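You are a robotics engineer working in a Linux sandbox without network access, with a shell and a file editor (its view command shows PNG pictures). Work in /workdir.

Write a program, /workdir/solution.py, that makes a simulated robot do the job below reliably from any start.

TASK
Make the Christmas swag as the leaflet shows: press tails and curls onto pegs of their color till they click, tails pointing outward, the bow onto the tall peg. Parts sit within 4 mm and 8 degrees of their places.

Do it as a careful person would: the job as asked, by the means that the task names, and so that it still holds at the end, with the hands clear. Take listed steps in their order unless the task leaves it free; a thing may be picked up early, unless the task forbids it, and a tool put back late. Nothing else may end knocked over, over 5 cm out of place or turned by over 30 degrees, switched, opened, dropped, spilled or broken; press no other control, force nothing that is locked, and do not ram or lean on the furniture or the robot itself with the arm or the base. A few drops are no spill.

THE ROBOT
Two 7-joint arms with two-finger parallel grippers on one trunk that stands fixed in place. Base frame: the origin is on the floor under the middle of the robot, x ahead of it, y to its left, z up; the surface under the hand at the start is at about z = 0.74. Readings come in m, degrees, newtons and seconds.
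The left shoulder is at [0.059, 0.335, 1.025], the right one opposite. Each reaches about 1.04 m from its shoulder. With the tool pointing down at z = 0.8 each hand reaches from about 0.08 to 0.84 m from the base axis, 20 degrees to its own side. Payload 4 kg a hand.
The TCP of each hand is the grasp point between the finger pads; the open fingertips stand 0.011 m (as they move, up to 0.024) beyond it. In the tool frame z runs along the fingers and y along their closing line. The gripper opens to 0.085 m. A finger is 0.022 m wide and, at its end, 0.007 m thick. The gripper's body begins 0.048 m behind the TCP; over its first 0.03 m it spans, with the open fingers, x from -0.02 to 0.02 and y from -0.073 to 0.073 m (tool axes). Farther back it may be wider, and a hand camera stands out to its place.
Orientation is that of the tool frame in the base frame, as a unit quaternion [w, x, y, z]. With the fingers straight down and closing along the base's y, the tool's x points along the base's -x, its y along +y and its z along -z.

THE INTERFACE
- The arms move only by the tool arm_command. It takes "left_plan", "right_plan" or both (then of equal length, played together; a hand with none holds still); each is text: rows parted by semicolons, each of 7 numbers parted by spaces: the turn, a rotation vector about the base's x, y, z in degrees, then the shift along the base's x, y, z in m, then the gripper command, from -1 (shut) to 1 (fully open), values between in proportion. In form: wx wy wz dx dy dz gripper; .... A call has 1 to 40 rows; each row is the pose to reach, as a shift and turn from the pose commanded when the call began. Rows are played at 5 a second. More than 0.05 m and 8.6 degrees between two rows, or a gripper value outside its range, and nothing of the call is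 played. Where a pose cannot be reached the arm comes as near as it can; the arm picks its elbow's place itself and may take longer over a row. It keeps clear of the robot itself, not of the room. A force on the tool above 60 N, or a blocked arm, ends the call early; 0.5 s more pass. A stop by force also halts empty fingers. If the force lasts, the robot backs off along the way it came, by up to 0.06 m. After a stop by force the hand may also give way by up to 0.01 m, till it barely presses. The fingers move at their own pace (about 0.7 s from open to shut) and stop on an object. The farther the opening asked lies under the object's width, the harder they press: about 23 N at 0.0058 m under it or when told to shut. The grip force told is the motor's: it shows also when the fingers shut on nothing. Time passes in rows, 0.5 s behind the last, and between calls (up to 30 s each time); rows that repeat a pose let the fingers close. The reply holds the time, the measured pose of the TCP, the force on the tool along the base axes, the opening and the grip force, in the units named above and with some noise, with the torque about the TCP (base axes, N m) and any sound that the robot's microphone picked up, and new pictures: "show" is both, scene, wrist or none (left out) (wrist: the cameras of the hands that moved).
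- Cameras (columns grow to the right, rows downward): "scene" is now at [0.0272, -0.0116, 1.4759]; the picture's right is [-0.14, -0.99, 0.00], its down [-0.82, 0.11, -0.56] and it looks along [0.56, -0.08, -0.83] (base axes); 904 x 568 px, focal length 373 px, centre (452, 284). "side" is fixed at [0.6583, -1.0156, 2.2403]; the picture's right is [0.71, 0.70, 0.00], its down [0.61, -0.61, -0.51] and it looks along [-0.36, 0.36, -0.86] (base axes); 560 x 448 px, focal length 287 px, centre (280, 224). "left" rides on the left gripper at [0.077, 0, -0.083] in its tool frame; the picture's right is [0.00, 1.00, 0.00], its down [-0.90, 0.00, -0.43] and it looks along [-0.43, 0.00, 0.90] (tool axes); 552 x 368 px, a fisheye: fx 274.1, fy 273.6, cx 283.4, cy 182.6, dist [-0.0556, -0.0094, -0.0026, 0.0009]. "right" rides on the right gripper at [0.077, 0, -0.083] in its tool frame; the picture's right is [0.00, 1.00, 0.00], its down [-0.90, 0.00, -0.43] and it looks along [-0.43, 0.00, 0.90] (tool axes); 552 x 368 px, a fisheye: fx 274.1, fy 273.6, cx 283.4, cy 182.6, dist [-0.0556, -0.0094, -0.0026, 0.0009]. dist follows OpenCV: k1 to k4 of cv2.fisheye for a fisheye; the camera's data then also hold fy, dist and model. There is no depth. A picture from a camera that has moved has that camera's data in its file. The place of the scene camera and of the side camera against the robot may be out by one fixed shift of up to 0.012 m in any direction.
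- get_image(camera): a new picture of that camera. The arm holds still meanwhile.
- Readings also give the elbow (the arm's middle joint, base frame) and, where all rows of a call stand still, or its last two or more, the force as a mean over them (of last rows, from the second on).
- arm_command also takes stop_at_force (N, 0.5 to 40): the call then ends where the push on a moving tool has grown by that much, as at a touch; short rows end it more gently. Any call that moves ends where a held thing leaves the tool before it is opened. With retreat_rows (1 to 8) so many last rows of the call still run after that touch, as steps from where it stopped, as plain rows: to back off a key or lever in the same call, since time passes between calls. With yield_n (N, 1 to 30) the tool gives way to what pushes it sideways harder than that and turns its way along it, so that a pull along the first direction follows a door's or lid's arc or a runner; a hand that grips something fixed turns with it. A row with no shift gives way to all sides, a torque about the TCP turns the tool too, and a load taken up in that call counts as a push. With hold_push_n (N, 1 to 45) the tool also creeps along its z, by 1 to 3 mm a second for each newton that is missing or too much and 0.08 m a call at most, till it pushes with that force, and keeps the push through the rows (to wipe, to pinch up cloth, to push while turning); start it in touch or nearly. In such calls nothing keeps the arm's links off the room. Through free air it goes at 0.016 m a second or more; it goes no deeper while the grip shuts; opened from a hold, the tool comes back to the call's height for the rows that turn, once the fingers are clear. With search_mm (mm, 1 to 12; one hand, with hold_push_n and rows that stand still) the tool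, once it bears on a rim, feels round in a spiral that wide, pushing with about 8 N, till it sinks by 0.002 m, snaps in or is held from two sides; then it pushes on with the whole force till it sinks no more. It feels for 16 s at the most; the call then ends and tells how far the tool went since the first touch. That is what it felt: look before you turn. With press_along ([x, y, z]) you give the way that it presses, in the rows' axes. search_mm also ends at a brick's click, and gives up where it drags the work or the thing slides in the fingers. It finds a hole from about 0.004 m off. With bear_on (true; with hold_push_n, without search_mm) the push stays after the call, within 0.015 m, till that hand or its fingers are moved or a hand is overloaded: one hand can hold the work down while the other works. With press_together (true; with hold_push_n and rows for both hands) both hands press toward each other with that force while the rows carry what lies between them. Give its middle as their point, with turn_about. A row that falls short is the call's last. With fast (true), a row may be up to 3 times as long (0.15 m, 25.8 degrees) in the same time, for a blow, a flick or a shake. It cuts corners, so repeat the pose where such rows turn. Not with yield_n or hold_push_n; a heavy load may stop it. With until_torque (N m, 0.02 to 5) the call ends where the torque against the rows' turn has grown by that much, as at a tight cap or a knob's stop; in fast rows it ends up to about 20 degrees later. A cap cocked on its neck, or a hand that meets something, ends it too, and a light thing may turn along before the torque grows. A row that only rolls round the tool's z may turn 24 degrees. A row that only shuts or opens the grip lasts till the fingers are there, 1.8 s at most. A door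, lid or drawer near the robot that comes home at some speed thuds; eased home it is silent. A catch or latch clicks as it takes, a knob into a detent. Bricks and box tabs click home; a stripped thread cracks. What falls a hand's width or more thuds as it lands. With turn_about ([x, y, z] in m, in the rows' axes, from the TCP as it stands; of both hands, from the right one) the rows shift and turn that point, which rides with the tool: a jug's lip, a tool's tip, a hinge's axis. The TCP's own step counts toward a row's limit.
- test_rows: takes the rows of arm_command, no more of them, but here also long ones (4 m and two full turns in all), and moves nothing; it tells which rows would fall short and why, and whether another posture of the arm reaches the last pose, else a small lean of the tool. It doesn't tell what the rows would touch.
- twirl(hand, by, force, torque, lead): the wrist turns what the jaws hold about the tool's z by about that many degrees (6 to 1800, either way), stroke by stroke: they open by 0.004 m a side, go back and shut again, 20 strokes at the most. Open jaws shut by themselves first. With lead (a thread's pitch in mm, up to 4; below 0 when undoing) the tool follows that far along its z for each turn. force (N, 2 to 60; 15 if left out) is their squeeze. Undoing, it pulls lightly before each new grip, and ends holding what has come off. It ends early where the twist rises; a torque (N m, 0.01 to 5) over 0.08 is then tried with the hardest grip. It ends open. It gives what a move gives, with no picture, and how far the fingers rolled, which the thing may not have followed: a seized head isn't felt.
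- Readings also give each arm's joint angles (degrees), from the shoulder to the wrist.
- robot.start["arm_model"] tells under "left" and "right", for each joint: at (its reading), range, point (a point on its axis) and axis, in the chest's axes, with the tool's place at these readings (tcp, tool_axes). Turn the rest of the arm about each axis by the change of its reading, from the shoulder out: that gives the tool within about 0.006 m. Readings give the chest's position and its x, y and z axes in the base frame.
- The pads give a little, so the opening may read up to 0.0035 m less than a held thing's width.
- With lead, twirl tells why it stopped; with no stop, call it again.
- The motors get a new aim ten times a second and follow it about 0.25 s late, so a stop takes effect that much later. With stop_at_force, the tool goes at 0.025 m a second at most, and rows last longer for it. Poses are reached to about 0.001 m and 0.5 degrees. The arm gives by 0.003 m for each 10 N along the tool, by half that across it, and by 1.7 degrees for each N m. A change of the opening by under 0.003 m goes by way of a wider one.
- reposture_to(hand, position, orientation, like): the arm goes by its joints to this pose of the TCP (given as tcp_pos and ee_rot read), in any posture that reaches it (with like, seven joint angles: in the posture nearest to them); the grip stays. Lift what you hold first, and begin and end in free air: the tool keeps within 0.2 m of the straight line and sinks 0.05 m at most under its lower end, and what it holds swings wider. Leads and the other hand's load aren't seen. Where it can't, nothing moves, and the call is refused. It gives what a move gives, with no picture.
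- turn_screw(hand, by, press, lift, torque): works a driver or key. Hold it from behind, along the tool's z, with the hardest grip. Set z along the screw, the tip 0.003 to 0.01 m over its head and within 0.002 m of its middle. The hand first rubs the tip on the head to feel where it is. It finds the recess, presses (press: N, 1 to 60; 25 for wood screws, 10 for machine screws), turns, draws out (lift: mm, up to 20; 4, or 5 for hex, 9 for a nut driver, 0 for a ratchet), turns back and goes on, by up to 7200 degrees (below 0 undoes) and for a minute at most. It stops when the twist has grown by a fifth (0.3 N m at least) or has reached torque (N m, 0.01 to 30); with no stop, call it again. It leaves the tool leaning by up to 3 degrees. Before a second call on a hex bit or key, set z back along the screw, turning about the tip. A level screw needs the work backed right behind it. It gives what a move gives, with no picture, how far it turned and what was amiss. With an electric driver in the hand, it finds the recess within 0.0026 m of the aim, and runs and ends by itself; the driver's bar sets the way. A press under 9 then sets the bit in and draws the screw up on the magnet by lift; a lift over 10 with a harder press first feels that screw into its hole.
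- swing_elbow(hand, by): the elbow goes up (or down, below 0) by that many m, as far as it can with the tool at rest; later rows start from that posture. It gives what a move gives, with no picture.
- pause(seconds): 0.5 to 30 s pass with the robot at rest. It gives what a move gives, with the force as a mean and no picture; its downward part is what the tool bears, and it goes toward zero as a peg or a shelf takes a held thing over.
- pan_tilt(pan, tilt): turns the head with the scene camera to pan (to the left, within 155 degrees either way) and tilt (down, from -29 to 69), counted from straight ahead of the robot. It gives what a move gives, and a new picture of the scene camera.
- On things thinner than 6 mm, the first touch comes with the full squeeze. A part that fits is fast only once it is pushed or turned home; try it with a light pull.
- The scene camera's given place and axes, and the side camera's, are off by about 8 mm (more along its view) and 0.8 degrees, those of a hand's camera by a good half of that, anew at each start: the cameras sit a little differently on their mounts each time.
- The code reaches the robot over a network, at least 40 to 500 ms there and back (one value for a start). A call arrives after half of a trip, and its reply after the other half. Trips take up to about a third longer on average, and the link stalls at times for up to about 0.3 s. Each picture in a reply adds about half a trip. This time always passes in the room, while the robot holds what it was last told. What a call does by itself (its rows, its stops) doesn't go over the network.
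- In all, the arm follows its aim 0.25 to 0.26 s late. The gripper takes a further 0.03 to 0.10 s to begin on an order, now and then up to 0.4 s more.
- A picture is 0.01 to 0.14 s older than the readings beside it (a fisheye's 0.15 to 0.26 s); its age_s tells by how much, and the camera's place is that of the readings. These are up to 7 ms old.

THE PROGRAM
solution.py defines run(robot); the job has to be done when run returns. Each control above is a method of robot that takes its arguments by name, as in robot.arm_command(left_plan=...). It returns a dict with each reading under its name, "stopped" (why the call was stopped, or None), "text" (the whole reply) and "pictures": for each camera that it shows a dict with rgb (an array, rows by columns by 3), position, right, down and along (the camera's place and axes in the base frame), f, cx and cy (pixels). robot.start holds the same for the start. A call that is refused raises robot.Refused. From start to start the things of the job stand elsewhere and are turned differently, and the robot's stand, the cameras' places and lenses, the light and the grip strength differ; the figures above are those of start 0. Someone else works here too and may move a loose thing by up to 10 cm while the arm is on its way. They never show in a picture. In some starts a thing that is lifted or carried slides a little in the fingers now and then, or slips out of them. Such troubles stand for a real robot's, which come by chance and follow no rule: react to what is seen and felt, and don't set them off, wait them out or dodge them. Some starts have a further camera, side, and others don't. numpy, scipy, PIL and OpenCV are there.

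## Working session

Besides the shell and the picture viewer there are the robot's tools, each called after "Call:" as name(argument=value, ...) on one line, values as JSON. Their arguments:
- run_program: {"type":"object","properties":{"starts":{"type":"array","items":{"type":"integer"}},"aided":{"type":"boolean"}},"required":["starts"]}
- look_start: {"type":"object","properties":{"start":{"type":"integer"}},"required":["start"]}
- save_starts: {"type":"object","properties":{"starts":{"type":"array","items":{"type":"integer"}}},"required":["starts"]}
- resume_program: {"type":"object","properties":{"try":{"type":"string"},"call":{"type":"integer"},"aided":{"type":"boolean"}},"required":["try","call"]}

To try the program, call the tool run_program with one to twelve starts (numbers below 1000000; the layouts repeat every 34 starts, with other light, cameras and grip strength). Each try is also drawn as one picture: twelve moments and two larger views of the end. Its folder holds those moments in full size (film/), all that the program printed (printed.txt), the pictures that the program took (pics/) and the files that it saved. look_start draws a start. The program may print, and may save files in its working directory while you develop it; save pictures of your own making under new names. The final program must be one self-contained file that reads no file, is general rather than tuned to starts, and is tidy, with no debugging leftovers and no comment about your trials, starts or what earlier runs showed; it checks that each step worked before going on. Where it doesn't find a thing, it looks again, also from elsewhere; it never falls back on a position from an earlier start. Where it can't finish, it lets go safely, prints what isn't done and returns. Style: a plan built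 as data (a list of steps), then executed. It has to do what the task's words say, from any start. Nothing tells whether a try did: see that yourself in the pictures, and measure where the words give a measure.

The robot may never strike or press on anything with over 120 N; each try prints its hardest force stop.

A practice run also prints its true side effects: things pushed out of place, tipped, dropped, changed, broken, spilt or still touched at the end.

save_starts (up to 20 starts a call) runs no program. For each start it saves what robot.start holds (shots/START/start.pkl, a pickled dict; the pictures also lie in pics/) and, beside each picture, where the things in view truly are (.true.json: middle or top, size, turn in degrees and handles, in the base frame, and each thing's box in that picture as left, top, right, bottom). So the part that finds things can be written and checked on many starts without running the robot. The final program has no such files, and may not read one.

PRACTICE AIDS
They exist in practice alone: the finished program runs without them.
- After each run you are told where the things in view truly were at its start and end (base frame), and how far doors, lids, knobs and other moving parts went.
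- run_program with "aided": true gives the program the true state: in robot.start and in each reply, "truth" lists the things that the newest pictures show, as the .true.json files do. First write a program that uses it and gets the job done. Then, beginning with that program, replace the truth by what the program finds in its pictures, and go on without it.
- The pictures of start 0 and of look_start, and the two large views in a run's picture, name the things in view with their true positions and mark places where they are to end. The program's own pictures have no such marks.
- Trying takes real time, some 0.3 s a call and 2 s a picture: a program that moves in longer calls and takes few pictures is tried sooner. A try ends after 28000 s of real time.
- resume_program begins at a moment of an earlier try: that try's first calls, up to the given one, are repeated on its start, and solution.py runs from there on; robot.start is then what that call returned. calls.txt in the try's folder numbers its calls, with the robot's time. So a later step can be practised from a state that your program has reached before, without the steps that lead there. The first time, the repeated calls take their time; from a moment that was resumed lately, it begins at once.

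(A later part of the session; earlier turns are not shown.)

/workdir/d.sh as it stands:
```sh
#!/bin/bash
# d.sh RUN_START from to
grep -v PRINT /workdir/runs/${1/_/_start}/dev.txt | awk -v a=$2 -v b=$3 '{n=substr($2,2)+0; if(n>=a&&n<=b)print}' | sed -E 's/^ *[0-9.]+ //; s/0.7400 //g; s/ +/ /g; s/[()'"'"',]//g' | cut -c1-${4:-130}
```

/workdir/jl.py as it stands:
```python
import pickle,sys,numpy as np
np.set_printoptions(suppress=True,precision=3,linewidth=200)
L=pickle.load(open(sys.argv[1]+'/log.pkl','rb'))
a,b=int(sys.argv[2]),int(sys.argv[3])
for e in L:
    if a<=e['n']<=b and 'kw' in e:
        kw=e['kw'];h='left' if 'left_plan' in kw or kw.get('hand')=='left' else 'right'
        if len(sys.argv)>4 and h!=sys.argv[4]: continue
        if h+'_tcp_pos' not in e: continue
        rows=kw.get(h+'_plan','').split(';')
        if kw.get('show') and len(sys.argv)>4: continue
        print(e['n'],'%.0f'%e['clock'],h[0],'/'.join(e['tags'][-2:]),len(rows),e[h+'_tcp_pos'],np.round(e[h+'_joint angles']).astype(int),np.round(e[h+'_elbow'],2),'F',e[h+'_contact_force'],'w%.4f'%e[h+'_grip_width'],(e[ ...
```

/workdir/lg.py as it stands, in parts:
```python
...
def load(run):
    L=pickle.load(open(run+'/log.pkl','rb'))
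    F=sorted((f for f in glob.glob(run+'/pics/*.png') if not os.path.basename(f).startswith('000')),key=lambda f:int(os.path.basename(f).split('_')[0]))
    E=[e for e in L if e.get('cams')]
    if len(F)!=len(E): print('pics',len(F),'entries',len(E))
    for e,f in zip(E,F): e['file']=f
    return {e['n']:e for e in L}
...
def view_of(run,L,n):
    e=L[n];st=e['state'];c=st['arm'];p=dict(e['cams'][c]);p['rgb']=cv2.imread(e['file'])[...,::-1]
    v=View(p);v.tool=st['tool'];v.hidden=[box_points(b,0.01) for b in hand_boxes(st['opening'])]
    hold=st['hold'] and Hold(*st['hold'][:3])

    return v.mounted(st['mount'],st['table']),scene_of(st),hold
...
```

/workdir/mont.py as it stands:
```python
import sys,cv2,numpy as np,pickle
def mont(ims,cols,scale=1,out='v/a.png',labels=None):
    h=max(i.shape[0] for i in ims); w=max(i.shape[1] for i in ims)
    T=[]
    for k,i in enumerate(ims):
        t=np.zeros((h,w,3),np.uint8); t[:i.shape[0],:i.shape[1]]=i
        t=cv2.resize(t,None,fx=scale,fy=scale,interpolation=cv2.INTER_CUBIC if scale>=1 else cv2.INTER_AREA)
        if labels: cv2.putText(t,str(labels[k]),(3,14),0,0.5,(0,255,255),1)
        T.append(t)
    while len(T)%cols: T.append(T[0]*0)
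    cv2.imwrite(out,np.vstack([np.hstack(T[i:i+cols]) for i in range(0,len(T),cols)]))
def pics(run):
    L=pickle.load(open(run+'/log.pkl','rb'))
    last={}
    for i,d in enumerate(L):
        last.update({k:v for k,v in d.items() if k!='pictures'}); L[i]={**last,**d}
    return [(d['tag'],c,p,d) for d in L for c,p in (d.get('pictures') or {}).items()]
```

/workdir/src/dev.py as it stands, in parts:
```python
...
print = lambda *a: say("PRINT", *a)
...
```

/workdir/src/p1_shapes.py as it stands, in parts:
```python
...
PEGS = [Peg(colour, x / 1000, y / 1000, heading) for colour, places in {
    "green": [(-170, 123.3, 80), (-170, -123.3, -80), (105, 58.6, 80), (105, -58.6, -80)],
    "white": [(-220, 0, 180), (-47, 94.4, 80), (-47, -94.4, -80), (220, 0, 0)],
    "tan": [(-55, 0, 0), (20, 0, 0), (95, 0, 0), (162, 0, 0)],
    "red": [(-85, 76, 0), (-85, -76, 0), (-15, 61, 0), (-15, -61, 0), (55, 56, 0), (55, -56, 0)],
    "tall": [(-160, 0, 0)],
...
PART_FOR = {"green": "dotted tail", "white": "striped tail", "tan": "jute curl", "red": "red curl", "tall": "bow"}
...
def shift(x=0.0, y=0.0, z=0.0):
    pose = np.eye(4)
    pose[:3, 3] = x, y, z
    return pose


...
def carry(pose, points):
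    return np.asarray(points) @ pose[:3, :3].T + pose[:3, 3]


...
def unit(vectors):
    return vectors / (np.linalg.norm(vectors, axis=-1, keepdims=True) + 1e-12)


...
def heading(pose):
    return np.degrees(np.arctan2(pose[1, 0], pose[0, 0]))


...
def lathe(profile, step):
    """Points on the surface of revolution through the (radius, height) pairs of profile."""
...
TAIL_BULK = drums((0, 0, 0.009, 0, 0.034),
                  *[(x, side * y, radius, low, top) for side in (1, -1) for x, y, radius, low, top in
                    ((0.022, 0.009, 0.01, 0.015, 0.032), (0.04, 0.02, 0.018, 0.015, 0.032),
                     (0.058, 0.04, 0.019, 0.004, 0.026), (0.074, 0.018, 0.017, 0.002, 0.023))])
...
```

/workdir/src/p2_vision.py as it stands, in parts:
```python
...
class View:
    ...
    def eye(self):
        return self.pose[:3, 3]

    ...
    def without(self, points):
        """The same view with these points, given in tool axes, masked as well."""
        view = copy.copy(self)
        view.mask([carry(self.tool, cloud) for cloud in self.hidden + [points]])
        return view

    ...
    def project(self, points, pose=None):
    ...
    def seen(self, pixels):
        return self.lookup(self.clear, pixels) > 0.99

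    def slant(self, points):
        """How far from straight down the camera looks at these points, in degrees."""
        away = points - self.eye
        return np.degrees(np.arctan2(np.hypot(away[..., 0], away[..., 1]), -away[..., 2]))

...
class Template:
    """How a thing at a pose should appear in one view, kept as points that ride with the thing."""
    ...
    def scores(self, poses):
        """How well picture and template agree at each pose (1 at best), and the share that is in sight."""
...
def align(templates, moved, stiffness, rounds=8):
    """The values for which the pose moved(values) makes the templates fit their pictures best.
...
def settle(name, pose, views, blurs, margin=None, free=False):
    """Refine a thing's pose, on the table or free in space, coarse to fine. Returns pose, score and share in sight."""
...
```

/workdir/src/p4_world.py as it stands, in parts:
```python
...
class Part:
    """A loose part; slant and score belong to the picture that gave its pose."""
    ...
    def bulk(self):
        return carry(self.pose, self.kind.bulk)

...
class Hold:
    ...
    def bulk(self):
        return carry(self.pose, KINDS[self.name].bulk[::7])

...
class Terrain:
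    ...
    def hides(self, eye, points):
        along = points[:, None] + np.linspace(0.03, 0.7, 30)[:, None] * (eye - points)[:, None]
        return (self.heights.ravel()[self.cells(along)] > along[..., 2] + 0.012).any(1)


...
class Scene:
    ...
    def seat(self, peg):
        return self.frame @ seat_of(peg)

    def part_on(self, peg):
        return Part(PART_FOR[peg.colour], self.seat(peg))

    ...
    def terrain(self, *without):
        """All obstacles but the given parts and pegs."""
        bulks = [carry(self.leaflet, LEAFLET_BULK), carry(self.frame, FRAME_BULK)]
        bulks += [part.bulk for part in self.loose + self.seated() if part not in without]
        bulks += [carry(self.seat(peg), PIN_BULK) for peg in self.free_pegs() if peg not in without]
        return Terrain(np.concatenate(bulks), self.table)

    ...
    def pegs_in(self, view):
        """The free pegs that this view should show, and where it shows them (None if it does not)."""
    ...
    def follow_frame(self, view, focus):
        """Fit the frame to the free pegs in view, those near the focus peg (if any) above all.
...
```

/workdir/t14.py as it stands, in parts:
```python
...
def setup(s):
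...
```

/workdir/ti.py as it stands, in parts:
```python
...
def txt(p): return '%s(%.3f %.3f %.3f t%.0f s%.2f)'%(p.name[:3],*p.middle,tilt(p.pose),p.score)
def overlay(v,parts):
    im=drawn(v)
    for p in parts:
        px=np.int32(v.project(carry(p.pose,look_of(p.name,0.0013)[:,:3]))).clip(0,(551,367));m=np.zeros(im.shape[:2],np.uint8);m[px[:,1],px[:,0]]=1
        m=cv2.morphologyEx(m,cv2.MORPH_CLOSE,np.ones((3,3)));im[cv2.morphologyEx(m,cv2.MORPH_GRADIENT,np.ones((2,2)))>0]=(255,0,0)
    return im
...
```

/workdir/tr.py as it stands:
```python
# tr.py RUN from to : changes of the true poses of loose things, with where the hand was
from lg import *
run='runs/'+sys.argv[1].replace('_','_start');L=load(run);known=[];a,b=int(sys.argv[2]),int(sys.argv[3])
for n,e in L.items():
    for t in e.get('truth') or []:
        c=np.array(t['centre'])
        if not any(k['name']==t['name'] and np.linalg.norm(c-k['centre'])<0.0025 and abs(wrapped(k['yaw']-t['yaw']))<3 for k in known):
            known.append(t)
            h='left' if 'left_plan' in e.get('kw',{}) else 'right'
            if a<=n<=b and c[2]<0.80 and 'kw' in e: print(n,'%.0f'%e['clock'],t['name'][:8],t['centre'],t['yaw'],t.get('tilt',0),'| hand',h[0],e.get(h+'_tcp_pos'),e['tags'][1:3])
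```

```bash
cd /workdir && python3 jl.py runs/014_start0 271 292 | cut -c1-175; python3 jl.py runs/014_start0 437 457 | cut -c1-175; python3 - <<'E'
import pickle
L=pickle.load(open('/workdir/runs/014_start0/log.pkl','rb'))
print(L[275]['text']);print(L[275]['kw'])
E
```

```text
271 660 r press_on/picture 2 [0.4353, -0.0363, 0.8866] [ 62  36  38  95 -26  58  -3] [ 0.18 -0.11  1.36] F [0.1, 0.1, -0.3] w0.0163  
272 664 r mount/press_on 16 [0.4364, -0.0361, 0.812] [ 59  42  34  99 -30  48   1] [ 0.21 -0.09  1.33] F [-0.3, 0.7, 0.3] w0.0163  
273 665 r press_on/picture 2 [0.4363, -0.0361, 0.812] [ 59  42  34 100 -30  48   1] [ 0.21 -0.09  1.33] F [-0.6, 0.5, 0.5] w0.0163  
274 667 r mount/press_on 4 [0.4352, -0.037, 0.7958] [ 58  43  32 100 -31  45   2] [ 0.22 -0.09  1.33] F [-0.7, -0.4, -0.8] w0.0163  
275 669 r mount/press_on 11 [0.4356, -0.036, 0.7893] [ 58  44  32 100 -31  45   2] [ 0.22 -0.08  1.33] F [-1.1, 0.2, 0.7] w0.0163 stopped in row 7 (right hand): 
276 670 r mount/press_on 2 [0.4351, -0.0362, 0.7972] [ 58  43  32 100 -31  46   1] [ 0.22 -0.09  1.33] F [-0.1, 0.2, -0.6] w0.0163  
277 671 r press_on/picture 2 [0.4352, -0.0362, 0.7972] [ 58  43  32 100 -31  46   1] [ 0.22 -0.09  1.33] F [-0.8, 0.6, -1.1] w0.0163  
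278 672 r mount/press_on 1 [0.4385, -0.0364, 0.7959] [ 58  44  32 100 -31  46   1] [ 0.22 -0.09  1.33] F [0.7, -0.7, -0.4] w0.0163  
279 674 r mount/press_on 11 [0.4382, -0.0364, 0.7919] [ 58  44  32 100 -31  45   2] [ 0.22 -0.08  1.33] F [-0.3, -0.3, 1.0] w0.0163 stopped in row 5 (right hand): 
280 675 r mount/press_on 2 [0.4392, -0.0364, 0.7977] [ 58  43  32 100 -30  46   1] [ 0.22 -0.09  1.33] F [0.0, -0.4, -0.8] w0.0163  
281 676 r press_on/picture 2 [0.4392, -0.0363, 0.7978] [ 58  43  32 100 -30  46   1] [ 0.22 -0.09  1.33] F [0.7, -0.2, -0.6] w0.0163  
282 677 r mount/press_on 1 [0.4369, -0.034, 0.7966] [ 58  44  32 100 -30  46   1] [ 0.22 -0.09  1.33] F [-0.7, 0.9, -0.2] w0.0163  
283 679 r mount/press_on 11 [0.4371, -0.0337, 0.7918] [ 58  44  32 100 -31  45   1] [ 0.22 -0.09  1.32] F [0.0, -1.2, 0.8] w0.0163 stopped in row 4 (right hand): 
284 680 r mount/press_on 2 [0.4369, -0.0338, 0.7977] [ 58  43  32 100 -30  46   1] [ 0.22 -0.08  1.33] F [-0.4, 0.9, 0.2] w0.0163  
285 680 r press_on/picture 2 [0.4368, -0.0338, 0.7976] [ 58  43  32 100 -30  46   1] [ 0.22 -0.08  1.33] F [0.6, -0.6, 0.0] w0.0163  
286 682 r mount/press_on 1 [0.4346, -0.0345, 0.7964] [ 58  43  32 100 -30  45   1] [ 0.22 -0.08  1.33] F [0.1, 0.0, 0.0] w0.0163  
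287 684 r mount/press_on 11 [0.4338, -0.035, 0.7896] [ 58  44  31 100 -31  44   1] [ 0.22 -0.09  1.32] F [-0.1, -0.8, 1.0] w0.0163 stopped in row 6 (right hand): 
288 685 r mount/press_on 2 [0.4339, -0.0343, 0.797] [ 58  43  32 100 -30  45   0] [ 0.22 -0.09  1.33] F [-0.2, -0.5, -0.4] w0.0163  
289 686 r press_on/picture 2 [0.4338, -0.0343, 0.797] [ 58  43  32 100 -30  45   0] [ 0.22 -0.09  1.33] F [0.0, -0.5, -0.1] w0.0163  
290 687 r mount/press_on 1 [0.4328, -0.0371, 0.796] [ 58  43  31 100 -30  45   1] [ 0.22 -0.09  1.33] F [0.3, 0.9, -1.0] w0.0163  
291 690 r mount/press_on 11 [0.4331, -0.0366, 0.7806] [ 57  45  30 101 -31  43   2] [ 0.23 -0.08  1.33] F [0.5, 0.6, 1.2] w0.0163 stopped in row 11 (right hand) snap
292 692 r press_on/let_go 4 [0.4331, -0.0366, 0.7806] [ 57  45  30 101 -31  43   2] [ 0.23 -0.08  1.33] F [-0.2, -0.2, 0.1] w0.0238  
437 1002 r mount/press_on 15 [0.4464, 0.0032, 0.8502] [ 65  44  42  91 -32  58 -12] [ 0.19 -0.07  1.33] F [1.1, -0.2, -0.4] w0.0521  
438 1003 r press_on/picture 2 [0.4466, 0.0032, 0.8501] [ 65  44  42  90 -32  58 -12] [ 0.19 -0.07  1.32] F [0.8, -0.5, -0.2] w0.0521  
439 1005 r mount/press_on 4 [0.4439, 0.002, 0.8342] [ 66  45  42  92 -34  57 -11] [ 0.19 -0.06  1.32] F [-0.1, 0.2, 0.0] w0.0521  
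440 1007 r mount/press_on 11 [0.4451, 0.0023, 0.8274] [ 65  46  41  92 -34  56 -11] [ 0.19 -0.06  1.32] F [0.1, -1.5, 0.7] w0.0521 stopped in row 7 (right hand): 
441 1008 r mount/press_on 2 [0.4449, 0.0022, 0.8355] [ 65  45  42  92 -34  57 -11] [ 0.19 -0.06  1.32] F [0.6, 0.2, 1.1] w0.0521  
442 1009 r press_on/picture 2 [0.4449, 0.0021, 0.8353] [ 65  45  42  92 -34  57 -11] [ 0.19 -0.06  1.32] F [-0.6, 0.1, -0.6] w0.0521  
443 1010 r mount/press_on 1 [0.4479, 0.0022, 0.8345] [ 64  45  41  91 -34  57 -10] [ 0.2  -0.06  1.32] F [-0.6, 0.4, 0.0] w0.0521  
444 1012 r mount/press_on 11 [0.4483, 0.0025, 0.8298] [ 64  45  40  91 -34  56 -10] [ 0.2  -0.06  1.32] F [0.4, -0.4, 0.4] w0.0521 stopped in row 5 (right hand): 
445 1013 r mount/press_on 2 [0.4476, 0.0021, 0.8361] [ 65  45  41  92 -34  56 -10] [ 0.2  -0.06  1.32] F [-0.2, 0.6, -0.3] w0.0521  
446 1014 r press_on/picture 2 [0.4477, 0.0022, 0.8362] [ 64  45  41  92 -34  57 -10] [ 0.2  -0.06  1.32] F [0.1, 0.2, -0.2] w0.0521  
447 1015 r mount/press_on 1 [0.4462, 0.0042, 0.8341] [ 65  45  41  91 -34  57 -11] [ 0.19 -0.06  1.32] F [-0.7, -0.1, 0.6] w0.0521  
448 1017 r mount/press_on 11 [0.446, 0.0047, 0.829] [ 65  46  41  91 -34  56 -11] [ 0.2  -0.06  1.32] F [-0.8, -1.3, 0.4] w0.0521 stopped in row 6 (right hand): 
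449 1018 r mount/press_on 2 [0.4463, 0.0055, 0.8356] [ 65  45  41  91 -33  57 -11] [ 0.19 -0.06  1.32] F [-0.4, 0.3, 0.2] w0.0521  
450 1019 r press_on/picture 2 [0.4462, 0.0053, 0.8352] [ 65  45  41  91 -33  57 -11] [ 0.19 -0.06  1.32] F [0.0, 0.1, -0.1] w0.0521  
451 1020 r mount/press_on 1 [0.4437, 0.0046, 0.8352] [ 65  45  41  92 -33  57 -11] [ 0.19 -0.06  1.32] F [-0.4, 1.1, 0.7] w0.0521  
452 1022 r mount/press_on 11 [0.4435, 0.0043, 0.8276] [ 65  45  40  92 -34  56 -11] [ 0.19 -0.06  1.32] F [0.2, -0.1, 0.5] w0.0521 stopped in row 7 (right hand): 
453 1023 r mount/press_on 2 [0.4435, 0.0042, 0.8361] [ 65  44  41  92 -33  56 -12] [ 0.19 -0.06  1.32] F [0.4, -0.2, -0.9] w0.0521  
454 1024 r press_on/picture 2 [0.4434, 0.0039, 0.8354] [ 65  45  41  92 -33  56 -12] [ 0.19 -0.06  1.32] F [-0.3, -0.9, -0.8] w0.0521  
455 1025 r mount/press_on 1 [0.4427, 0.002, 0.8348] [ 65  44  41  92 -33  56 -11] [ 0.19 -0.06  1.32] F [-1.3, 0.5, 0.7] w0.0521  
456 1028 r mount/press_on 11 [0.4427, 0.0019, 0.8184] [ 64  46  39  93 -34  54 -11] [ 0.2  -0.06  1.32] F [0.3, -0.3, 0.6] w0.0521 stopped in row 11 (right hand) snap
457 1029 r press_on/let_go 4 [0.4418, 0.0028, 0.8186] [ 64  46  39  93 -34  54 -11] [ 0.2  -0.06  1.31] F [-0.7, 0.6, -0.7] w0.0607  
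clock: 668.9
left_tcp_pos: [0.6986, 0.3797, 1.2997]
left_ee_rot: [0.002, 0.906, 0.002, 0.424]
left_contact_force: [0.0, 0.1, 0.2]
left_ft_torque: [0.01, 0.0, -0.03]
left_grip_width: 0.0231
left_gripper_force: 0.1
left_joint angles: [-7.6, 13.2, -0.4, 65.2, -7.1, 51.9, 8.9]
left_elbow: [0.1563, 0.3463, 1.4327]
right_tcp_pos: [0.4356, -0.036, 0.7893]
right_ee_rot: [0.001, 0.994, 0.109, 0.001]
right_contact_force: [-1.1, 0.2, 0.7]
right_ft_torque: [0.0, 0.01, -0.05]
right_grip_width: 0.0163
right_gripper_force: 23.4
right_joint angles: [58.2, 44.1, 31.8, 100.4, -31.3, 44.6, 1.7]
right_elbow: [0.2232, -0.0822, 1.3269]
right joints allow a turn about the tool's z of: [200.0, -250.0]
chest position: [0.0002, 0.0, 1.0247]
chest axes: [[1.0, 0.0, 0.0], [0.0, 1.0, 0.0], [0.0, 0.0, 1.0]]
head pan, tilt: [0.1, 54.9]
stopped in row 7 (right hand): the force on the tool changed by as much as was asked; the commanded pose now lies on the row's line, as far along as the tool got
{'right_plan': '0.01205 -0.00314 0.00286 0.00006 0.00006 -0.00186 -1.00000; 0.02409 -0.00629 0.00572 0.00013 0.00011 -0.00371 -1.00000; 0.03614 -0.00943 0.00858 0.00019 0.00017 -0.00557 -1.00000; 0.04819 -0.01258 0.01144 0.00026 0.00022 -0.00742 -1.00000; 0.06024 -0.01572 0.01430 0.00032 0.00028 -0.00928 -1.00000; 0.07229 -0.01886 0.01717 0.00038 0.00033 -0.01114 -1.00000; 0.08433 -0.02200 0.02003 0.00045 0.00039 -0.01299 -1.00000; 0.09638 -0.02514 0.02290 0.00051 0.00044 -0.01485 -1.00000; 0.10843 -0.02828 0.02577 0.00057 0.00050 -0.01670 -1.00000; 0.12048 -0.03142 0.02864 0.00064 0.00055 -0.01856 -1.00000; 0.13253 -0.03456 0.03151 0.00070 0.00061 -0.02042 -1.00000', 'stop_at_force': 5}
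```

```bash
cd /workdir && ./d.sh 014_4 60 137 150 | grep -v STEP; python3 jl.py runs/014_start4 63 100 | cut -c1-175 | grep -v picture; python3 tr.py 014_4 62 137; cat pv.py
```

```text
#61 stock 19 short {}
#63 choose l dot0.5506 0.4556 y-109.6 t0 s0.90 c1.7 tw [ 51. 182.] ln 10.0 10.0 sk 0 
#70 held w0.0160 0.0006 -0.0000 -0.0007 y0.1 t1
#72 frame True 0.5450 0.0344 y-89.9 t0 0.0006 -0.0000 -0.0007 y0.1 t1
#73 SETBACK the dotted tail met something above its peg
#80 set down
#82 stock 19 short {}
#84 choose l dot0.5531 0.4759 y-0.0 t0 s0.93 c0.6 tw [162. 182.] ln 10.0 10.0 sk 0 
#91 held w0.0159 -0.0004 -0.0000 0.0004 y-0.4 t1
#93 frame True 0.5450 0.0345 y-90.0 t0 -0.0007 -0.0000 0.0000 y-1.5 t4
#95 frame True 0.5446 0.0343 y-90.0 t0 0.0023 -0.0000 0.0000 y-0.3 t7
#99 SETBACK the dotted tail sits badly in the fingers
#106 set down
#108 choose l dot0.5535 0.4765 y0.3 t0 s0.93 c0.6 tw [162. 182.] ln 10.0 10.0 sk 0 
#115 held w0.0161 -0.0000 -0.0000 0.0003 y-0.4 t1
#117 frame True 0.5452 0.0345 y-90.0 t0 -0.0000 -0.0000 0.0003 y-0.4 t1
#119 frame True 0.5447 0.0342 y-90.0 t0 0.0006 -0.0000 0.0004 y-0.3 t1
#123 frame True 0.5444 0.0344 y-90.1 t0 0.0021 -0.0000 0.0002 y0.1 t6
#127 frame True 0.5443 0.0346 y-90.3 t0 0.0021 -0.0000 0.0002 y0.1 t6
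#131 frame True 0.5443 0.0350 y-90.3 t0 0.0021 -0.0000 0.0002 y0.1 t6
#136 SNAP 1 touches 7
64 237 l pick_up/travel 3 [0.553, 0.4633, 0.8677] [-24  42  -6  81  -4  64 130] [0.31 0.45 1.34] F [0.6, -0.2, 0.4] w0.0403  
65 238 l mount/pick_up 3 [0.5536, 0.4649, 0.8127] [-24  46  -7  84  -4  56 131] [0.33 0.46 1.32] F [-0.1, -0.8, 0.0] w0.0403  
67 242 l mount/pick_up 8 [0.5547, 0.4652, 0.7741] [-24  50  -7  84  -3  52 131] [0.35 0.46 1.3 ] F [0.0, 0.9, -0.7] w0.0403  
68 244 l mount/pick_up 4 [0.5546, 0.4651, 0.7742] [-24  50  -7  84  -3  52 131] [0.35 0.46 1.3 ] F [0.8, -0.9, 0.5] w0.0160  
70 247 l mount/pick_up 3 [0.5545, 0.465, 0.7945] [-23  48  -6  84  -4  55 131] [0.34 0.46 1.31] F [-0.7, -0.1, 0.5] w0.0160  
71 252 l press_on/travel 18 [0.6598, 0.2065, 0.8875] [ 24  43  22  77 -19  54  12] [0.32 0.22 1.33] F [0.6, 0.8, -0.3] w0.0160  
73 258 l mount/press_on 15 [0.6567, 0.2058, 0.8238] [ 24  47  21  82 -22  45  14] [0.35 0.21 1.31] F [-0.2, 0.6, -0.6] w0.0160 stopped in row 15 (left hand): 
74 259 l regroup/rise 3 [0.6582, 0.2053, 0.8914] [ 24  42  23  77 -19  54  11] [0.32 0.22 1.34] F [-1.2, -0.9, -0.6] w0.0160  
75 264 l set_down/travel 10 [0.543, 0.4759, 0.89] [ -4  30  23 100 -22  44  38] [0.27 0.35 1.39] F [0.3, 0.1, 1.0] w0.0160  
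77 267 l regroup/set_down 5 [0.5447, 0.4769, 0.7976] [ -4  42  21  98 -23  40  37] [0.34 0.36 1.33] F [0.5, -0.8, 0.0] w0.0160  
78 271 l regroup/set_down 18 [0.5452, 0.4763, 0.7749] [ -5  45  20  98 -25  38  39] [0.35 0.36 1.32] F [0.2, 0.0, 0.5] w0.0160 stopped in row 14 (left hand): 
79 273 l set_down/let_go 4 [0.545, 0.477, 0.7748] [ -5  45  20  98 -25  38  39] [0.36 0.36 1.32] F [0.1, 0.9, 0.7] w0.0237  
80 274 l set_down/let_go 4 [0.5446, 0.4776, 0.8103] [ -4  41  22  97 -23  43  38] [0.34 0.36 1.34] F [0.6, 0.0, 0.5] w0.0237  
81 278 l look_at/travel 14 [0.622, 0.0992, 0.9959] [ 31  45  22  50 -16  87  -2] [0.32 0.18 1.32] F [0.9, 0.0, 0.9] w0.0237  
83 287 l look_at/travel 13 [0.5356, 0.4767, 0.8938] [ -4  29  23 101 -22  45  37] [0.27 0.35 1.39] F [-0.5, 0.3, 0.1] w0.0237  
85 294 l pick_up/travel 3 [0.5445, 0.4768, 0.8782] [ -3  32  23 100 -23  43  38] [0.28 0.35 1.38] F [0.2, 0.1, 0.0] w0.0397  
86 296 l mount/pick_up 4 [0.5442, 0.4757, 0.8122] [ -7  38  18 104 -28  33  43] [0.32 0.37 1.36] F [-0.4, -0.2, -0.8] w0.0397  
88 300 l mount/pick_up 8 [0.5443, 0.4765, 0.7732] [ -9  42  15 105 -30  27  45] [0.34 0.38 1.34] F [0.1, 0.4, 0.0] w0.0397  
89 302 l mount/pick_up 4 [0.5443, 0.4767, 0.7735] [-10  42  15 105 -30  28  45] [0.33 0.38 1.34] F [-0.4, -0.2, 0.1] w0.0159  
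91 305 l mount/pick_up 3 [0.5439, 0.4767, 0.7934] [ -8  40  17 104 -30  31  45] [0.33 0.37 1.35] F [-0.1, -0.2, 0.5] w0.0159  
92 308 l press_on/travel 11 [0.6579, 0.2043, 0.8878] [ 25  42  23  79 -19  52  11] [0.32 0.22 1.34] F [-0.3, 0.2, -1.0] w0.0159  
94 314 l mount/press_on 16 [0.6583, 0.2067, 0.814] [ 24  46  21  86 -24  38  15] [0.34 0.21 1.32] F [-2.7, -0.8, 3.2] w0.0159  
96 318 l mount/press_on 3 [0.6611, 0.2062, 0.7972] [ 22  54  21  72 -21  55  12] [0.38 0.21 1.27] F [-1.2, -0.3, 1.6] w0.0159  
97 319 l mount/press_on 10 [0.6612, 0.2063, 0.7968] [ 22  54  21  72 -21  55  12] [0.38 0.21 1.27] F [0.1, 0.7, 0.4] w0.0159 stopped in row 3 (left hand):  
98 321 l mount/press_on 2 [0.6612, 0.2064, 0.8027] [ 22  53  22  71 -21  56  12] [0.37 0.21 1.27] F [-0.9, -0.3, -0.7] w0.0159  
100 324 l regroup/rise 4 [0.6624, 0.204, 0.8929] [ 22  47  23  65 -18  68   9] [0.35 0.22 1.31] F [0.1, 0.7, 0.6] w0.0159  
70 247 dotted r [0.537, 0.415, 0.778] -109.0 0 | hand l [0.5545, 0.465, 0.7945] ('pick_up',)
77 267 dotted r [0.596, 0.477, 0.78] 0.0 1 | hand l [0.5447, 0.4769, 0.7976] ('set_down',)
78 271 dotted r [0.596, 0.476, 0.758] 0.0 1 | hand l [0.5452, 0.4763, 0.7749] ('set_down',)
91 305 dotted r [0.596, 0.476, 0.777] 0.0 0 | hand l [0.5439, 0.4767, 0.7934] ('pick_up',)
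96 318 dotted r [0.711, 0.199, 0.792] -8.0 18 | hand l [0.6611, 0.2062, 0.7972] ('press_on',)
98 321 dotted r [0.711, 0.199, 0.797] -9.0 18 | hand l [0.6612, 0.2064, 0.8027] ('press_on',)
120 374 dotted r [0.711, 0.197, 0.785] -9.0 5 | hand l [0.6599, 0.2051, 0.7981] ('press_on',)
121 376 dotted r [0.712, 0.198, 0.779] -9.0 6 | hand l [0.6606, 0.2063, 0.7919] ('press_on',)
124 380 dotted r [0.713, 0.196, 0.783] -10.0 1 | hand l [0.6631, 0.205, 0.7993] ('press_on',)
125 382 dotted r [0.714, 0.197, 0.776] -10.0 1 | hand l [0.6637, 0.2051, 0.7933] ('press_on',)
128 387 dotted r [0.712, 0.199, 0.782] -10.0 1 | hand l [0.6625, 0.2076, 0.7991] ('press_on',)
129 389 dotted r [0.712, 0.199, 0.775] -10.0 1 | hand l [0.6626, 0.2078, 0.792] ('press_on',)
133 396 dotted r [0.71, 0.2, 0.768] -10.0 1 | hand l [0.6598, 0.209, 0.7847] ('press_on',)
135 400 dotted r [0.709, 0.201, 0.765] -10.0 0 | hand l [0.6594, 0.2093, 0.7823] ('press_on', 'let_go')
# pv.py RUN:n[,n..] ... -> montage of the pictures at or after those calls
from lg import *
ims=[];lab=[]
for a in sys.argv[1:]:
    run,ns=a.split(':');run='runs/'+run.replace('_','_start');L=load(run)
    for n in ns.split(','):
        n=int(n)
        step=1 if n>0 else -1;n=abs(n)
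        while 'state' not in L[n]: n+=step
        v,sc,h=view_of(run,L,n);im=drawn(v,sc)
        for p in sc.loose+([Part(h.name,v.tool@h.pose)] if h else []):
            a_,b_,c_=np.int32(v.project(carry(p.pose,[(0,0,0),(0,0,0.03),(0.03,0,0.03)])));cv2.polylines(im,[np.array([a_,b_,c_])],False,(255,0,0),1)
        ims.append(im);lab.append(f"{run[-2:]} {n} {L[n]['tags'][1:3]}")
mont(ims,3,0.85,labels=lab)
```

```bash
cd /workdir && python3 pv.py 014_4:72,93,95,99,119,123
```

```text
(no output)
```

View /workdir/v/a.png

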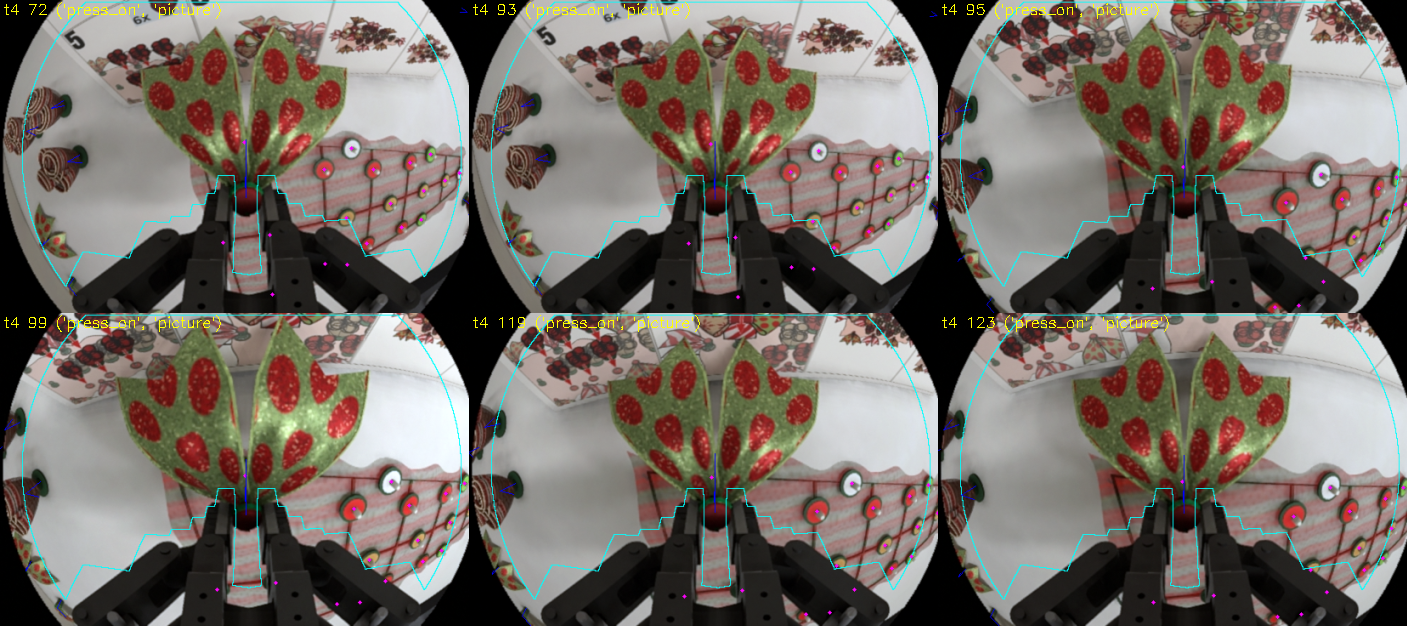

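```bash
cd /workdir && cat > t16.py <<'E'
from lg import *
run='runs/014_start4';L=load(run)
for n in (72,93,117,82,119):
    while 'state' not in L[n]: n+=1
    v,sc,h=view_of(run,L,n)
    if h: v=v.without(h.bulk)
    p,s,sh=settle('leaflet',sc.leaflet,[v],(0.012,0.008,0.004,0.002),margin=0.0)
    print(n,sc.leaflet[:2,3],round(heading(sc.leaflet),1),p[:2,3],round(heading(p),1),round(s,2),round(sh,2))
b=carry(sc.seat(PEGS[0]),TAIL_BULK);print('tail max x',b[:,0].max(), sc.table)
S=pickle.load(open('scenes2.pkl','rb'))
from t14 import setup
for s in range(34):
    job,sc=setup(s);g=[]
    for peg in PEGS[:8]:
        q=carry(np.linalg.inv(S[s][1]),sc.part_on(peg).bulk);q=q[abs(q[:,1])<0.212]
        if len(q): g.append((-(q[:,0]-(q[:,2])*np.tan(np.radians(29))).max()*1000).round())
    print(s,'%.2f'%S[s][3],sorted(g)[:2],end=' | ')
E
python3 t16.py | sed 's/np.float64//g'
```

```text
72 [0.7064 0.143 ] -3.2 [0.729 0.121] -3.0 0.76 0.25
93 [0.7064 0.143 ] -3.2 [0.7302 0.1214] -3.2 0.77 0.25
117 [0.7064 0.143 ] -3.2 [0.7249 0.1418] 6.7 0.36 0.25
82 [0.7064 0.143 ] -3.2 [0.7304 0.1231] -3.0 0.81 0.28
119 [0.7064 0.143 ] -3.2 [0.6878 0.1304] -21.4 0.25 0.29
tail max x 0.7614052378420654 [[ 0.28 -0.66]
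 [ 0.98  0.73]]
0 0.65 [(11.0), (38.0)] | 1 0.62 [(-7.0), (23.0)] | 2 0.29 [(67.0), (70.0)] | 3 0.28 [(25.0), (38.0)] | 4 0.61 [(-15.0), (8.0)] | 5 0.31 [(25.0), (89.0)] | 6 0.84 [(56.0), (91.0)] | 7 0.68 [(68.0), (85.0)] | 8 0.83 [(77.0), (85.0)] | 9 0.37 [(22.0), (35.0)] | 10 0.32 [(119.0), (153.0)] | 11 0.35 [(62.0), (73.0)] | 12 0.23 [(143.0), (155.0)] | 13 0.22 [(18.0), (39.0)] | 14 0.29 [(46.0), (79.0)] | 15 0.79 [(90.0), (116.0)] | 16 0.48 [(20.0), (80.0)] | 17 0.28 [(-15.0), (10.0)] | 18 0.38 [(12.0), (29.0)] | 19 0.84 [(24.0), (68.0)] | 20 0.23 [(58.0), (76.0)] | 21 0.62 [(22.0), (40.0)] | 22 0.85 [(10.0), (31.0)] | 23 0.46 [(100.0), (101.0)] | 24 0.39 [(38.0), (62.0)] | 25 0.45 [(15.0), (31.0)] | 26 0.74 [(33.0), (54.0)] | 27 0.78 [(39.0), (67.0)] | 28 0.54 [(12.0), (53.0)] | 29 0.47 [(3.0), (19.0)] | 30 0.36 [(0.0), (42.0)] | 31 0.64 [(38.0), (95.0)] | 32 0.70 [(96.0), (101.0)] | 33 0.36 [(154.0), (165.0)] | 
```

```bash
cd /workdir && python3 pv.py 014_4:531,534,537 014_13:576,581,584 014_3:394 014_4:454 014_2:388; ./d.sh 014_4 520 560; ./d.sh 014_13 570 600
```

```text
pics 242 entries 241
#526 held w0.0301 -0.0007 0.0000 -0.0017 y-0.1 t0
#529 frame None 0.5358 0.0423 y-89.0 t0 -0.0007 0.0000 -0.0017 y-0.1 t0
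#531 frame False 0.5358 0.0423 y-89.0 t0 -0.0007 0.0000 -0.0017 y-0.1 t0
#533 sought 0.5123 0.0601 y-88.7 t0
#535 frame True 0.5328 0.0424 y-89.3 t0 -0.0007 0.0000 -0.0017 y-0.1 t0
#538 frame None 0.5328 0.0424 y-89.3 t0 -0.0007 0.0000 -0.0017 y-0.1 t0
#542 SNAP 19 touches 1
#542 STEP clear the hands
#571 held w0.0223 -0.0000 -0.0037 0.0004 y0.0 t0
#574 frame None 0.4045 -0.0401 y-84.4 t0 -0.0000 -0.0037 0.0004 y0.0 t0
#576 frame False 0.4045 -0.0401 y-84.4 t0 -0.0000 -0.0037 0.0004 y0.0 t0
#579 sought 0.4045 -0.0401 y-84.4 t0
#582 frame True 0.4036 -0.0404 y-84.4 t0 -0.0000 -0.0037 0.0004 y0.0 t0
#585 frame None 0.4036 -0.0404 y-84.4 t0 -0.0000 -0.0037 0.0004 y0.0 t0
#589 SNAP 19 touches 1
#589 STEP clear the hands
```

View /workdir/v/a.png

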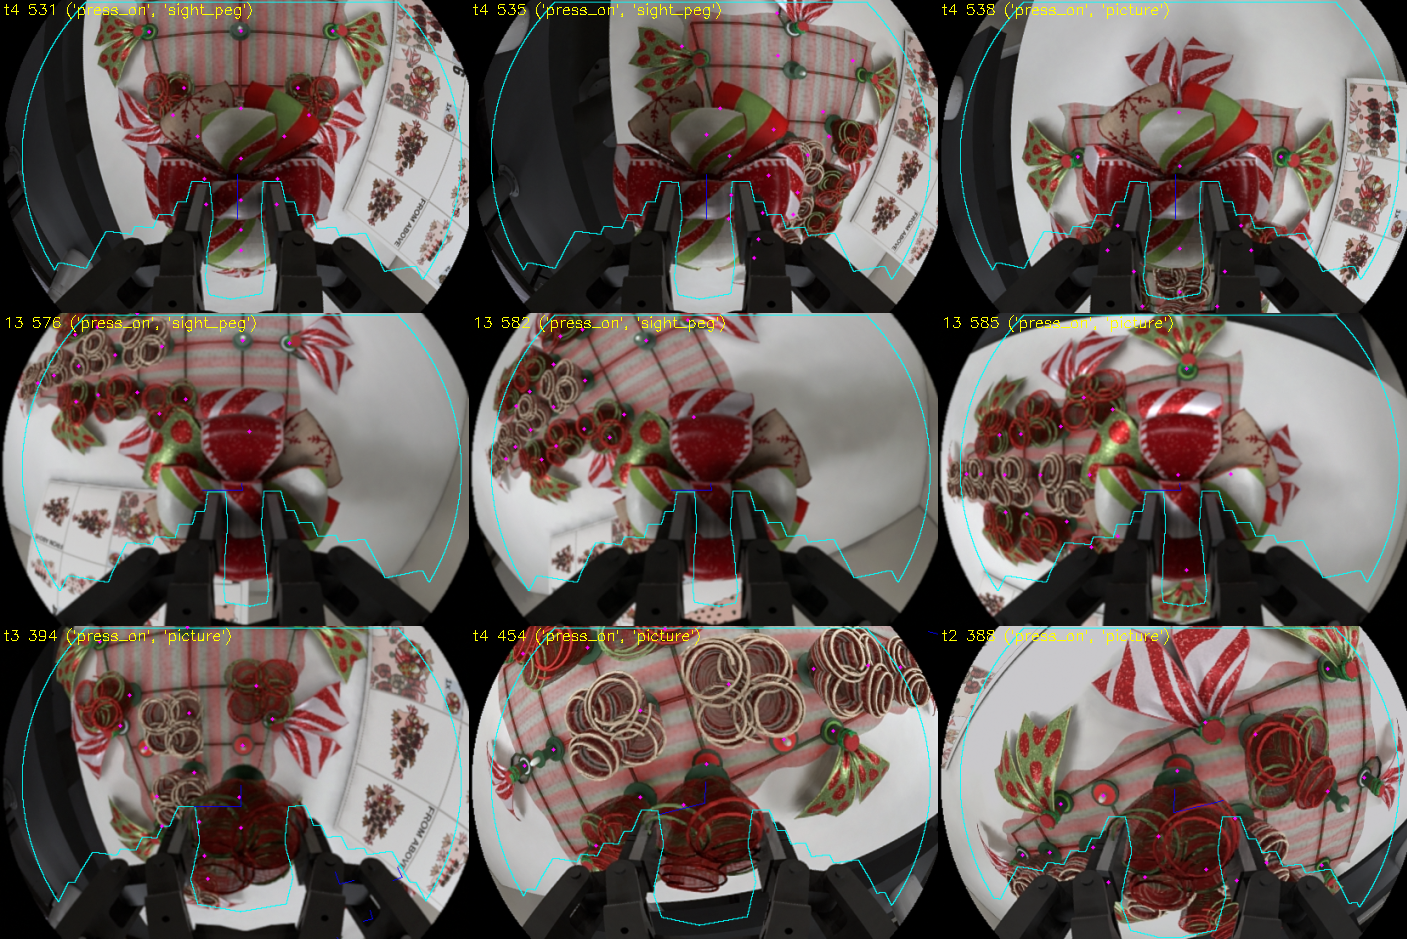

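```bash
cd /workdir && grep -h "scene \|calibrated r\|table " runs/014_start{4,13,1,0,2}/dev.txt | grep -v STEP | cut -c1-150; python3 - <<'E'
from ti import *
run='runs/014_start13';L=load(run)
st=[e for e in L.values() if 'state' in e and e['n']>154][0]['state'];b=[Part(*p) for p in st['loose'] if p[0]=='bow'][0];print(txt(b),st['leaflet'][:2,3])
ims=[];lab=[]
for n,e in L.items():
    if 'state' in e and n<156 and 'search' in e['tags'] and 'identify' not in e['tags']:
        v,sc,h=view_of(run,L,n)
        if v.slant(b.middle)<50: print(n,round(v.slant(b.middle)),v.seen(v.project(b.bulk[::50])).mean().round(2));ims.append(overlay(v,[b]));lab.append(str(n))
        elif n in(72,81,90): ims.append(overlay(v,sc.loose));lab.append(str(n))
run='runs/014_start1';L=load(run)
st=[e for e in L.values() if 'state' in e and e['n']>70][0]['state'];print(*[txt(Part(*p)) for p in st['loose'] if p[3]<0.8])
mont(ims[:9],3,0.85,labels=lab)
E
```

```text
  23.3 #7 scene [ 0.258 -0.628  0.958  0.762] (0.5223 0.0542 0.7400 y-89.8 t0)
  89.6 #28 calibrated right [2.2 0.5 3.9] [-0.08 -0.07  0.42] (0.5445 0.0352 0.7400 y-90.0 t0)
 101.5 #30 table [ 0.28 -0.66  0.98  0.73] leaflet (0.7064 0.1430 0.7400 y-3.2 t0)
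  22.7 #7 scene [ 0.18  -0.784  0.88   0.606] (0.4113 -0.0533 0.7400 y-84.2 t0)
  89.6 #28 calibrated right [-1.5  1.8  2.2] [-0.08  0.38  0.19] (0.4124 -0.0359 0.7400 y-84.5 t0)
 102.5 #30 table [ 0.17902439 -0.76137705  0.87902439  0.62862295] leaflet (0.6276 -0.0759 0.7400 y3.5 t0)
  21.4 #7 scene [ 0.194 -0.73   0.894  0.66 ] (0.4981 0.0285 0.7400 y-88.5 t0)
  85.9 #28 calibrated right [-0.4  1.6 -3.8] [-0.72  0.32 -0.04] (0.4831 0.0388 0.7400 y-88.6 t0)
  98.6 #30 table [ 0.18131707 -0.71131148  0.88131707  0.67868852] leaflet (0.7049 0.0530 0.7400 y2.7 t0)
  21.0 #7 scene [ 0.242 -0.744  0.942  0.646] (0.5314 -0.0810 0.7400 y-89.3 t0)
  79.9 #28 calibrated right [-2.8 -1.8 -5. ] [-0.13 -0.03  0.62] (0.5189 -0.0889 0.7400 y-88.6 t0)
  93.0 #30 table [ 0.23      -0.7587541  0.93       0.6312459] leaflet (0.7512 -0.0070 0.7400 y-1.0 t0)
  21.9 #7 scene [ 0.17 -0.61  0.87  0.78] (0.4139 0.0657 0.7400 y75.1 t0)
  82.4 #28 calibrated right [ 1.3 -2.4  6.6] [0.13 0.08 0.05] (0.4226 0.0649 0.7400 y75.5 t0)
  95.3 #30 table [ 0.17878049 -0.60901639  0.87878049  0.78098361] leaflet (0.6538 0.1471 0.7400 y-2.0 t0)
bow(0.781 -0.384 0.790 t0 s0.61) [ 0.6276 -0.0759]
36 42 1.0
38 9 1.0
40 41 0.0
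47 49 0.55
49 35 1.0
154 33 1.0
bow(0.723 -0.370 0.790 t0 s0.74) jut(0.735 0.397 0.785 t0 s0.76) jut(0.828 0.244 0.785 t0 s0.56)
```

View /workdir/v/a.png

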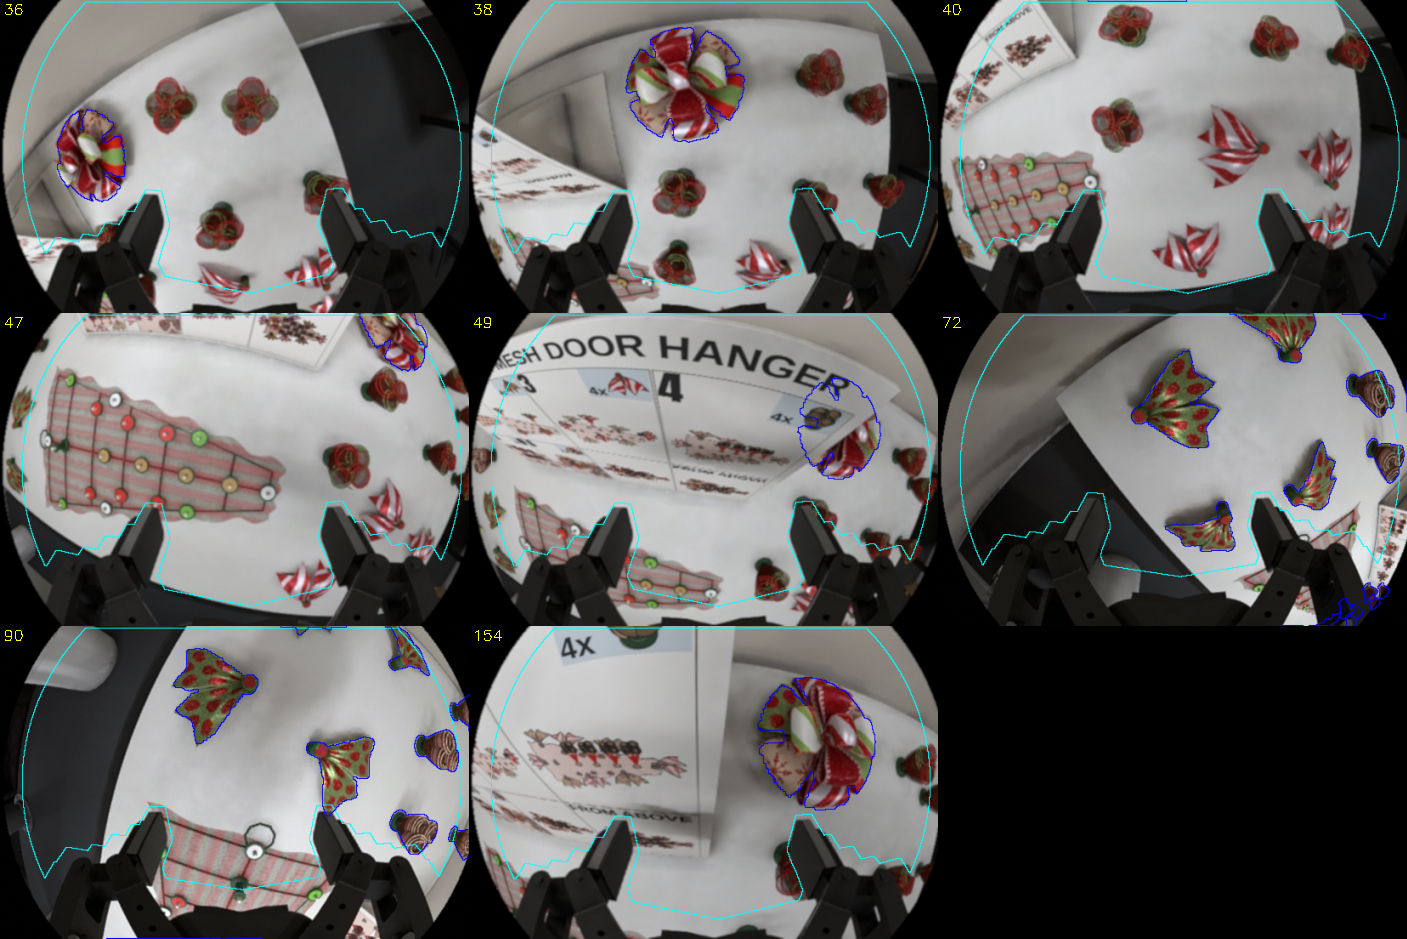

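```bash
cd /workdir && cat > t17.py <<'E'
from lg import *
_lo=look_of
@lru_cache(None)
def look_of(name,step):
    if isinstance(name,str) and name.startswith('cap'):
        l=_lo(name[4:],step);return l[np.hypot(l[:,0],l[:,1])<R]
    return _lo(name,step)
import t3;t3.look_of=look_of
R=0.016
res=[];t=[0,0]
for nm in('014_7','014_3','014_13'):
    run='runs/'+nm.replace('_','_start');L=load(run)
    ns=[n for n,e in L.items() if 'state' in e and 6<=len(e['state']['filled'])<=13][::2]
    for n in ns:
        v,sc,h=view_of(run,L,n)
        if h: v=v.without(h.bulk)
        pl=sc.pegs_in(v)
        if sum(p is not None for p in pl.values())<4 or not sc.follow_frame(v,None): continue
        sc.follow_frame(v,None);ter=sc.terrain(*PEGS)
        for peg in sc.filled[:8]:
            P=sc.seat(peg);top=carry(P,lathe([(0.012,0.034),(0.012,0.035)],0.006))
            if v.slant(P[:3,3])>50 or not v.seen(v.project(top)).all() or ter.hides(v.eye,top).any(): continue
            t0=time.time();p1,s1,sh=settle(PART_FOR[peg.colour],P,[v],(0.003,0.0012));t1=time.time()
            pose=P
            for blur in (0.002,0.0007):
                T=Template('cap '+PART_FOR[peg.colour],pose,v,blur,margin=0.0)
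                pose=shift(*align([T],lambda x:shift(*x/1000)@pose,[0.05]*2)/1000)@pose
            s2=T.scores(pose[None])[0][0];t[0]+=t1-t0;t[1]+=time.time()-t1
            rad=unit((P[:2,3]-v.eye[:2]));e1=(p1-P)[:2,3]*1000;e2=(pose-P)[:2,3]*1000
            res.append([v.slant(P[:3,3]),s1,sh,e1@rad,e1@P[:2,0],e1@P[:2,1],s2,e2@rad,e2@P[:2,0],e2@P[:2,1],peg.colour=='green'])
r=np.array(res);print(len(r),np.array(t)/len(r))
for g in(0,1):
  for lo,hi in((0,20),(20,35),(35,50)):
    q=r[(r[:,0]>=lo)&(r[:,0]<hi)&(r[:,-1]==g)];print(g,lo,len(q),'mean',q.mean(0)[1:-1].round(2),'sd',q.std(0)[1:-1].round(2),'min',q[:,[1,6]].min(0).round(2))
E
python3 t17.py
```

```text
26 [0.074  0.0282]
0 0 2 mean [ 0.84  0.26  0.81  0.75 -0.37  0.84  0.46  0.43 -0.2 ] sd [0.01 0.01 0.08 0.13 0.21 0.01 0.02 0.   0.07] min [0.83 0.82]
0 20 7 mean [ 0.87  1.    0.42  0.33 -0.1   0.89  0.56  0.61 -0.49] sd [0.02 0.   0.23 0.21 0.34 0.02 0.59 0.38 0.3 ] min [0.84 0.86]
0 35 4 mean [ 0.83  0.93  0.63  0.75 -0.46  0.85  0.7   0.95 -0.85] sd [0.01 0.07 0.36 0.42 0.07 0.03 0.42 0.24 0.16] min [0.81 0.82]
1 0 6 mean [ 0.86  0.97  0.39  0.39 -0.12  0.88  0.61  0.62 -0.28] sd [0.01 0.01 0.15 0.15 0.1  0.   0.19 0.18 0.14] min [0.85 0.87]
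1 20 2 mean [ 0.77  0.2  -0.64  0.01 -0.65  0.87 -1.01  0.08 -1.04] sd [0.01 0.   0.11 0.18 0.15 0.   0.08 0.15 0.05] min [0.77 0.86]
1 35 5 mean [ 0.74  0.87 -0.21  0.35 -1.12  0.83 -0.66  0.08 -1.13] sd [0.05 0.14 0.94 0.23 0.31 0.04 1.05 0.72 0.46] min [0.68 0.77]
```

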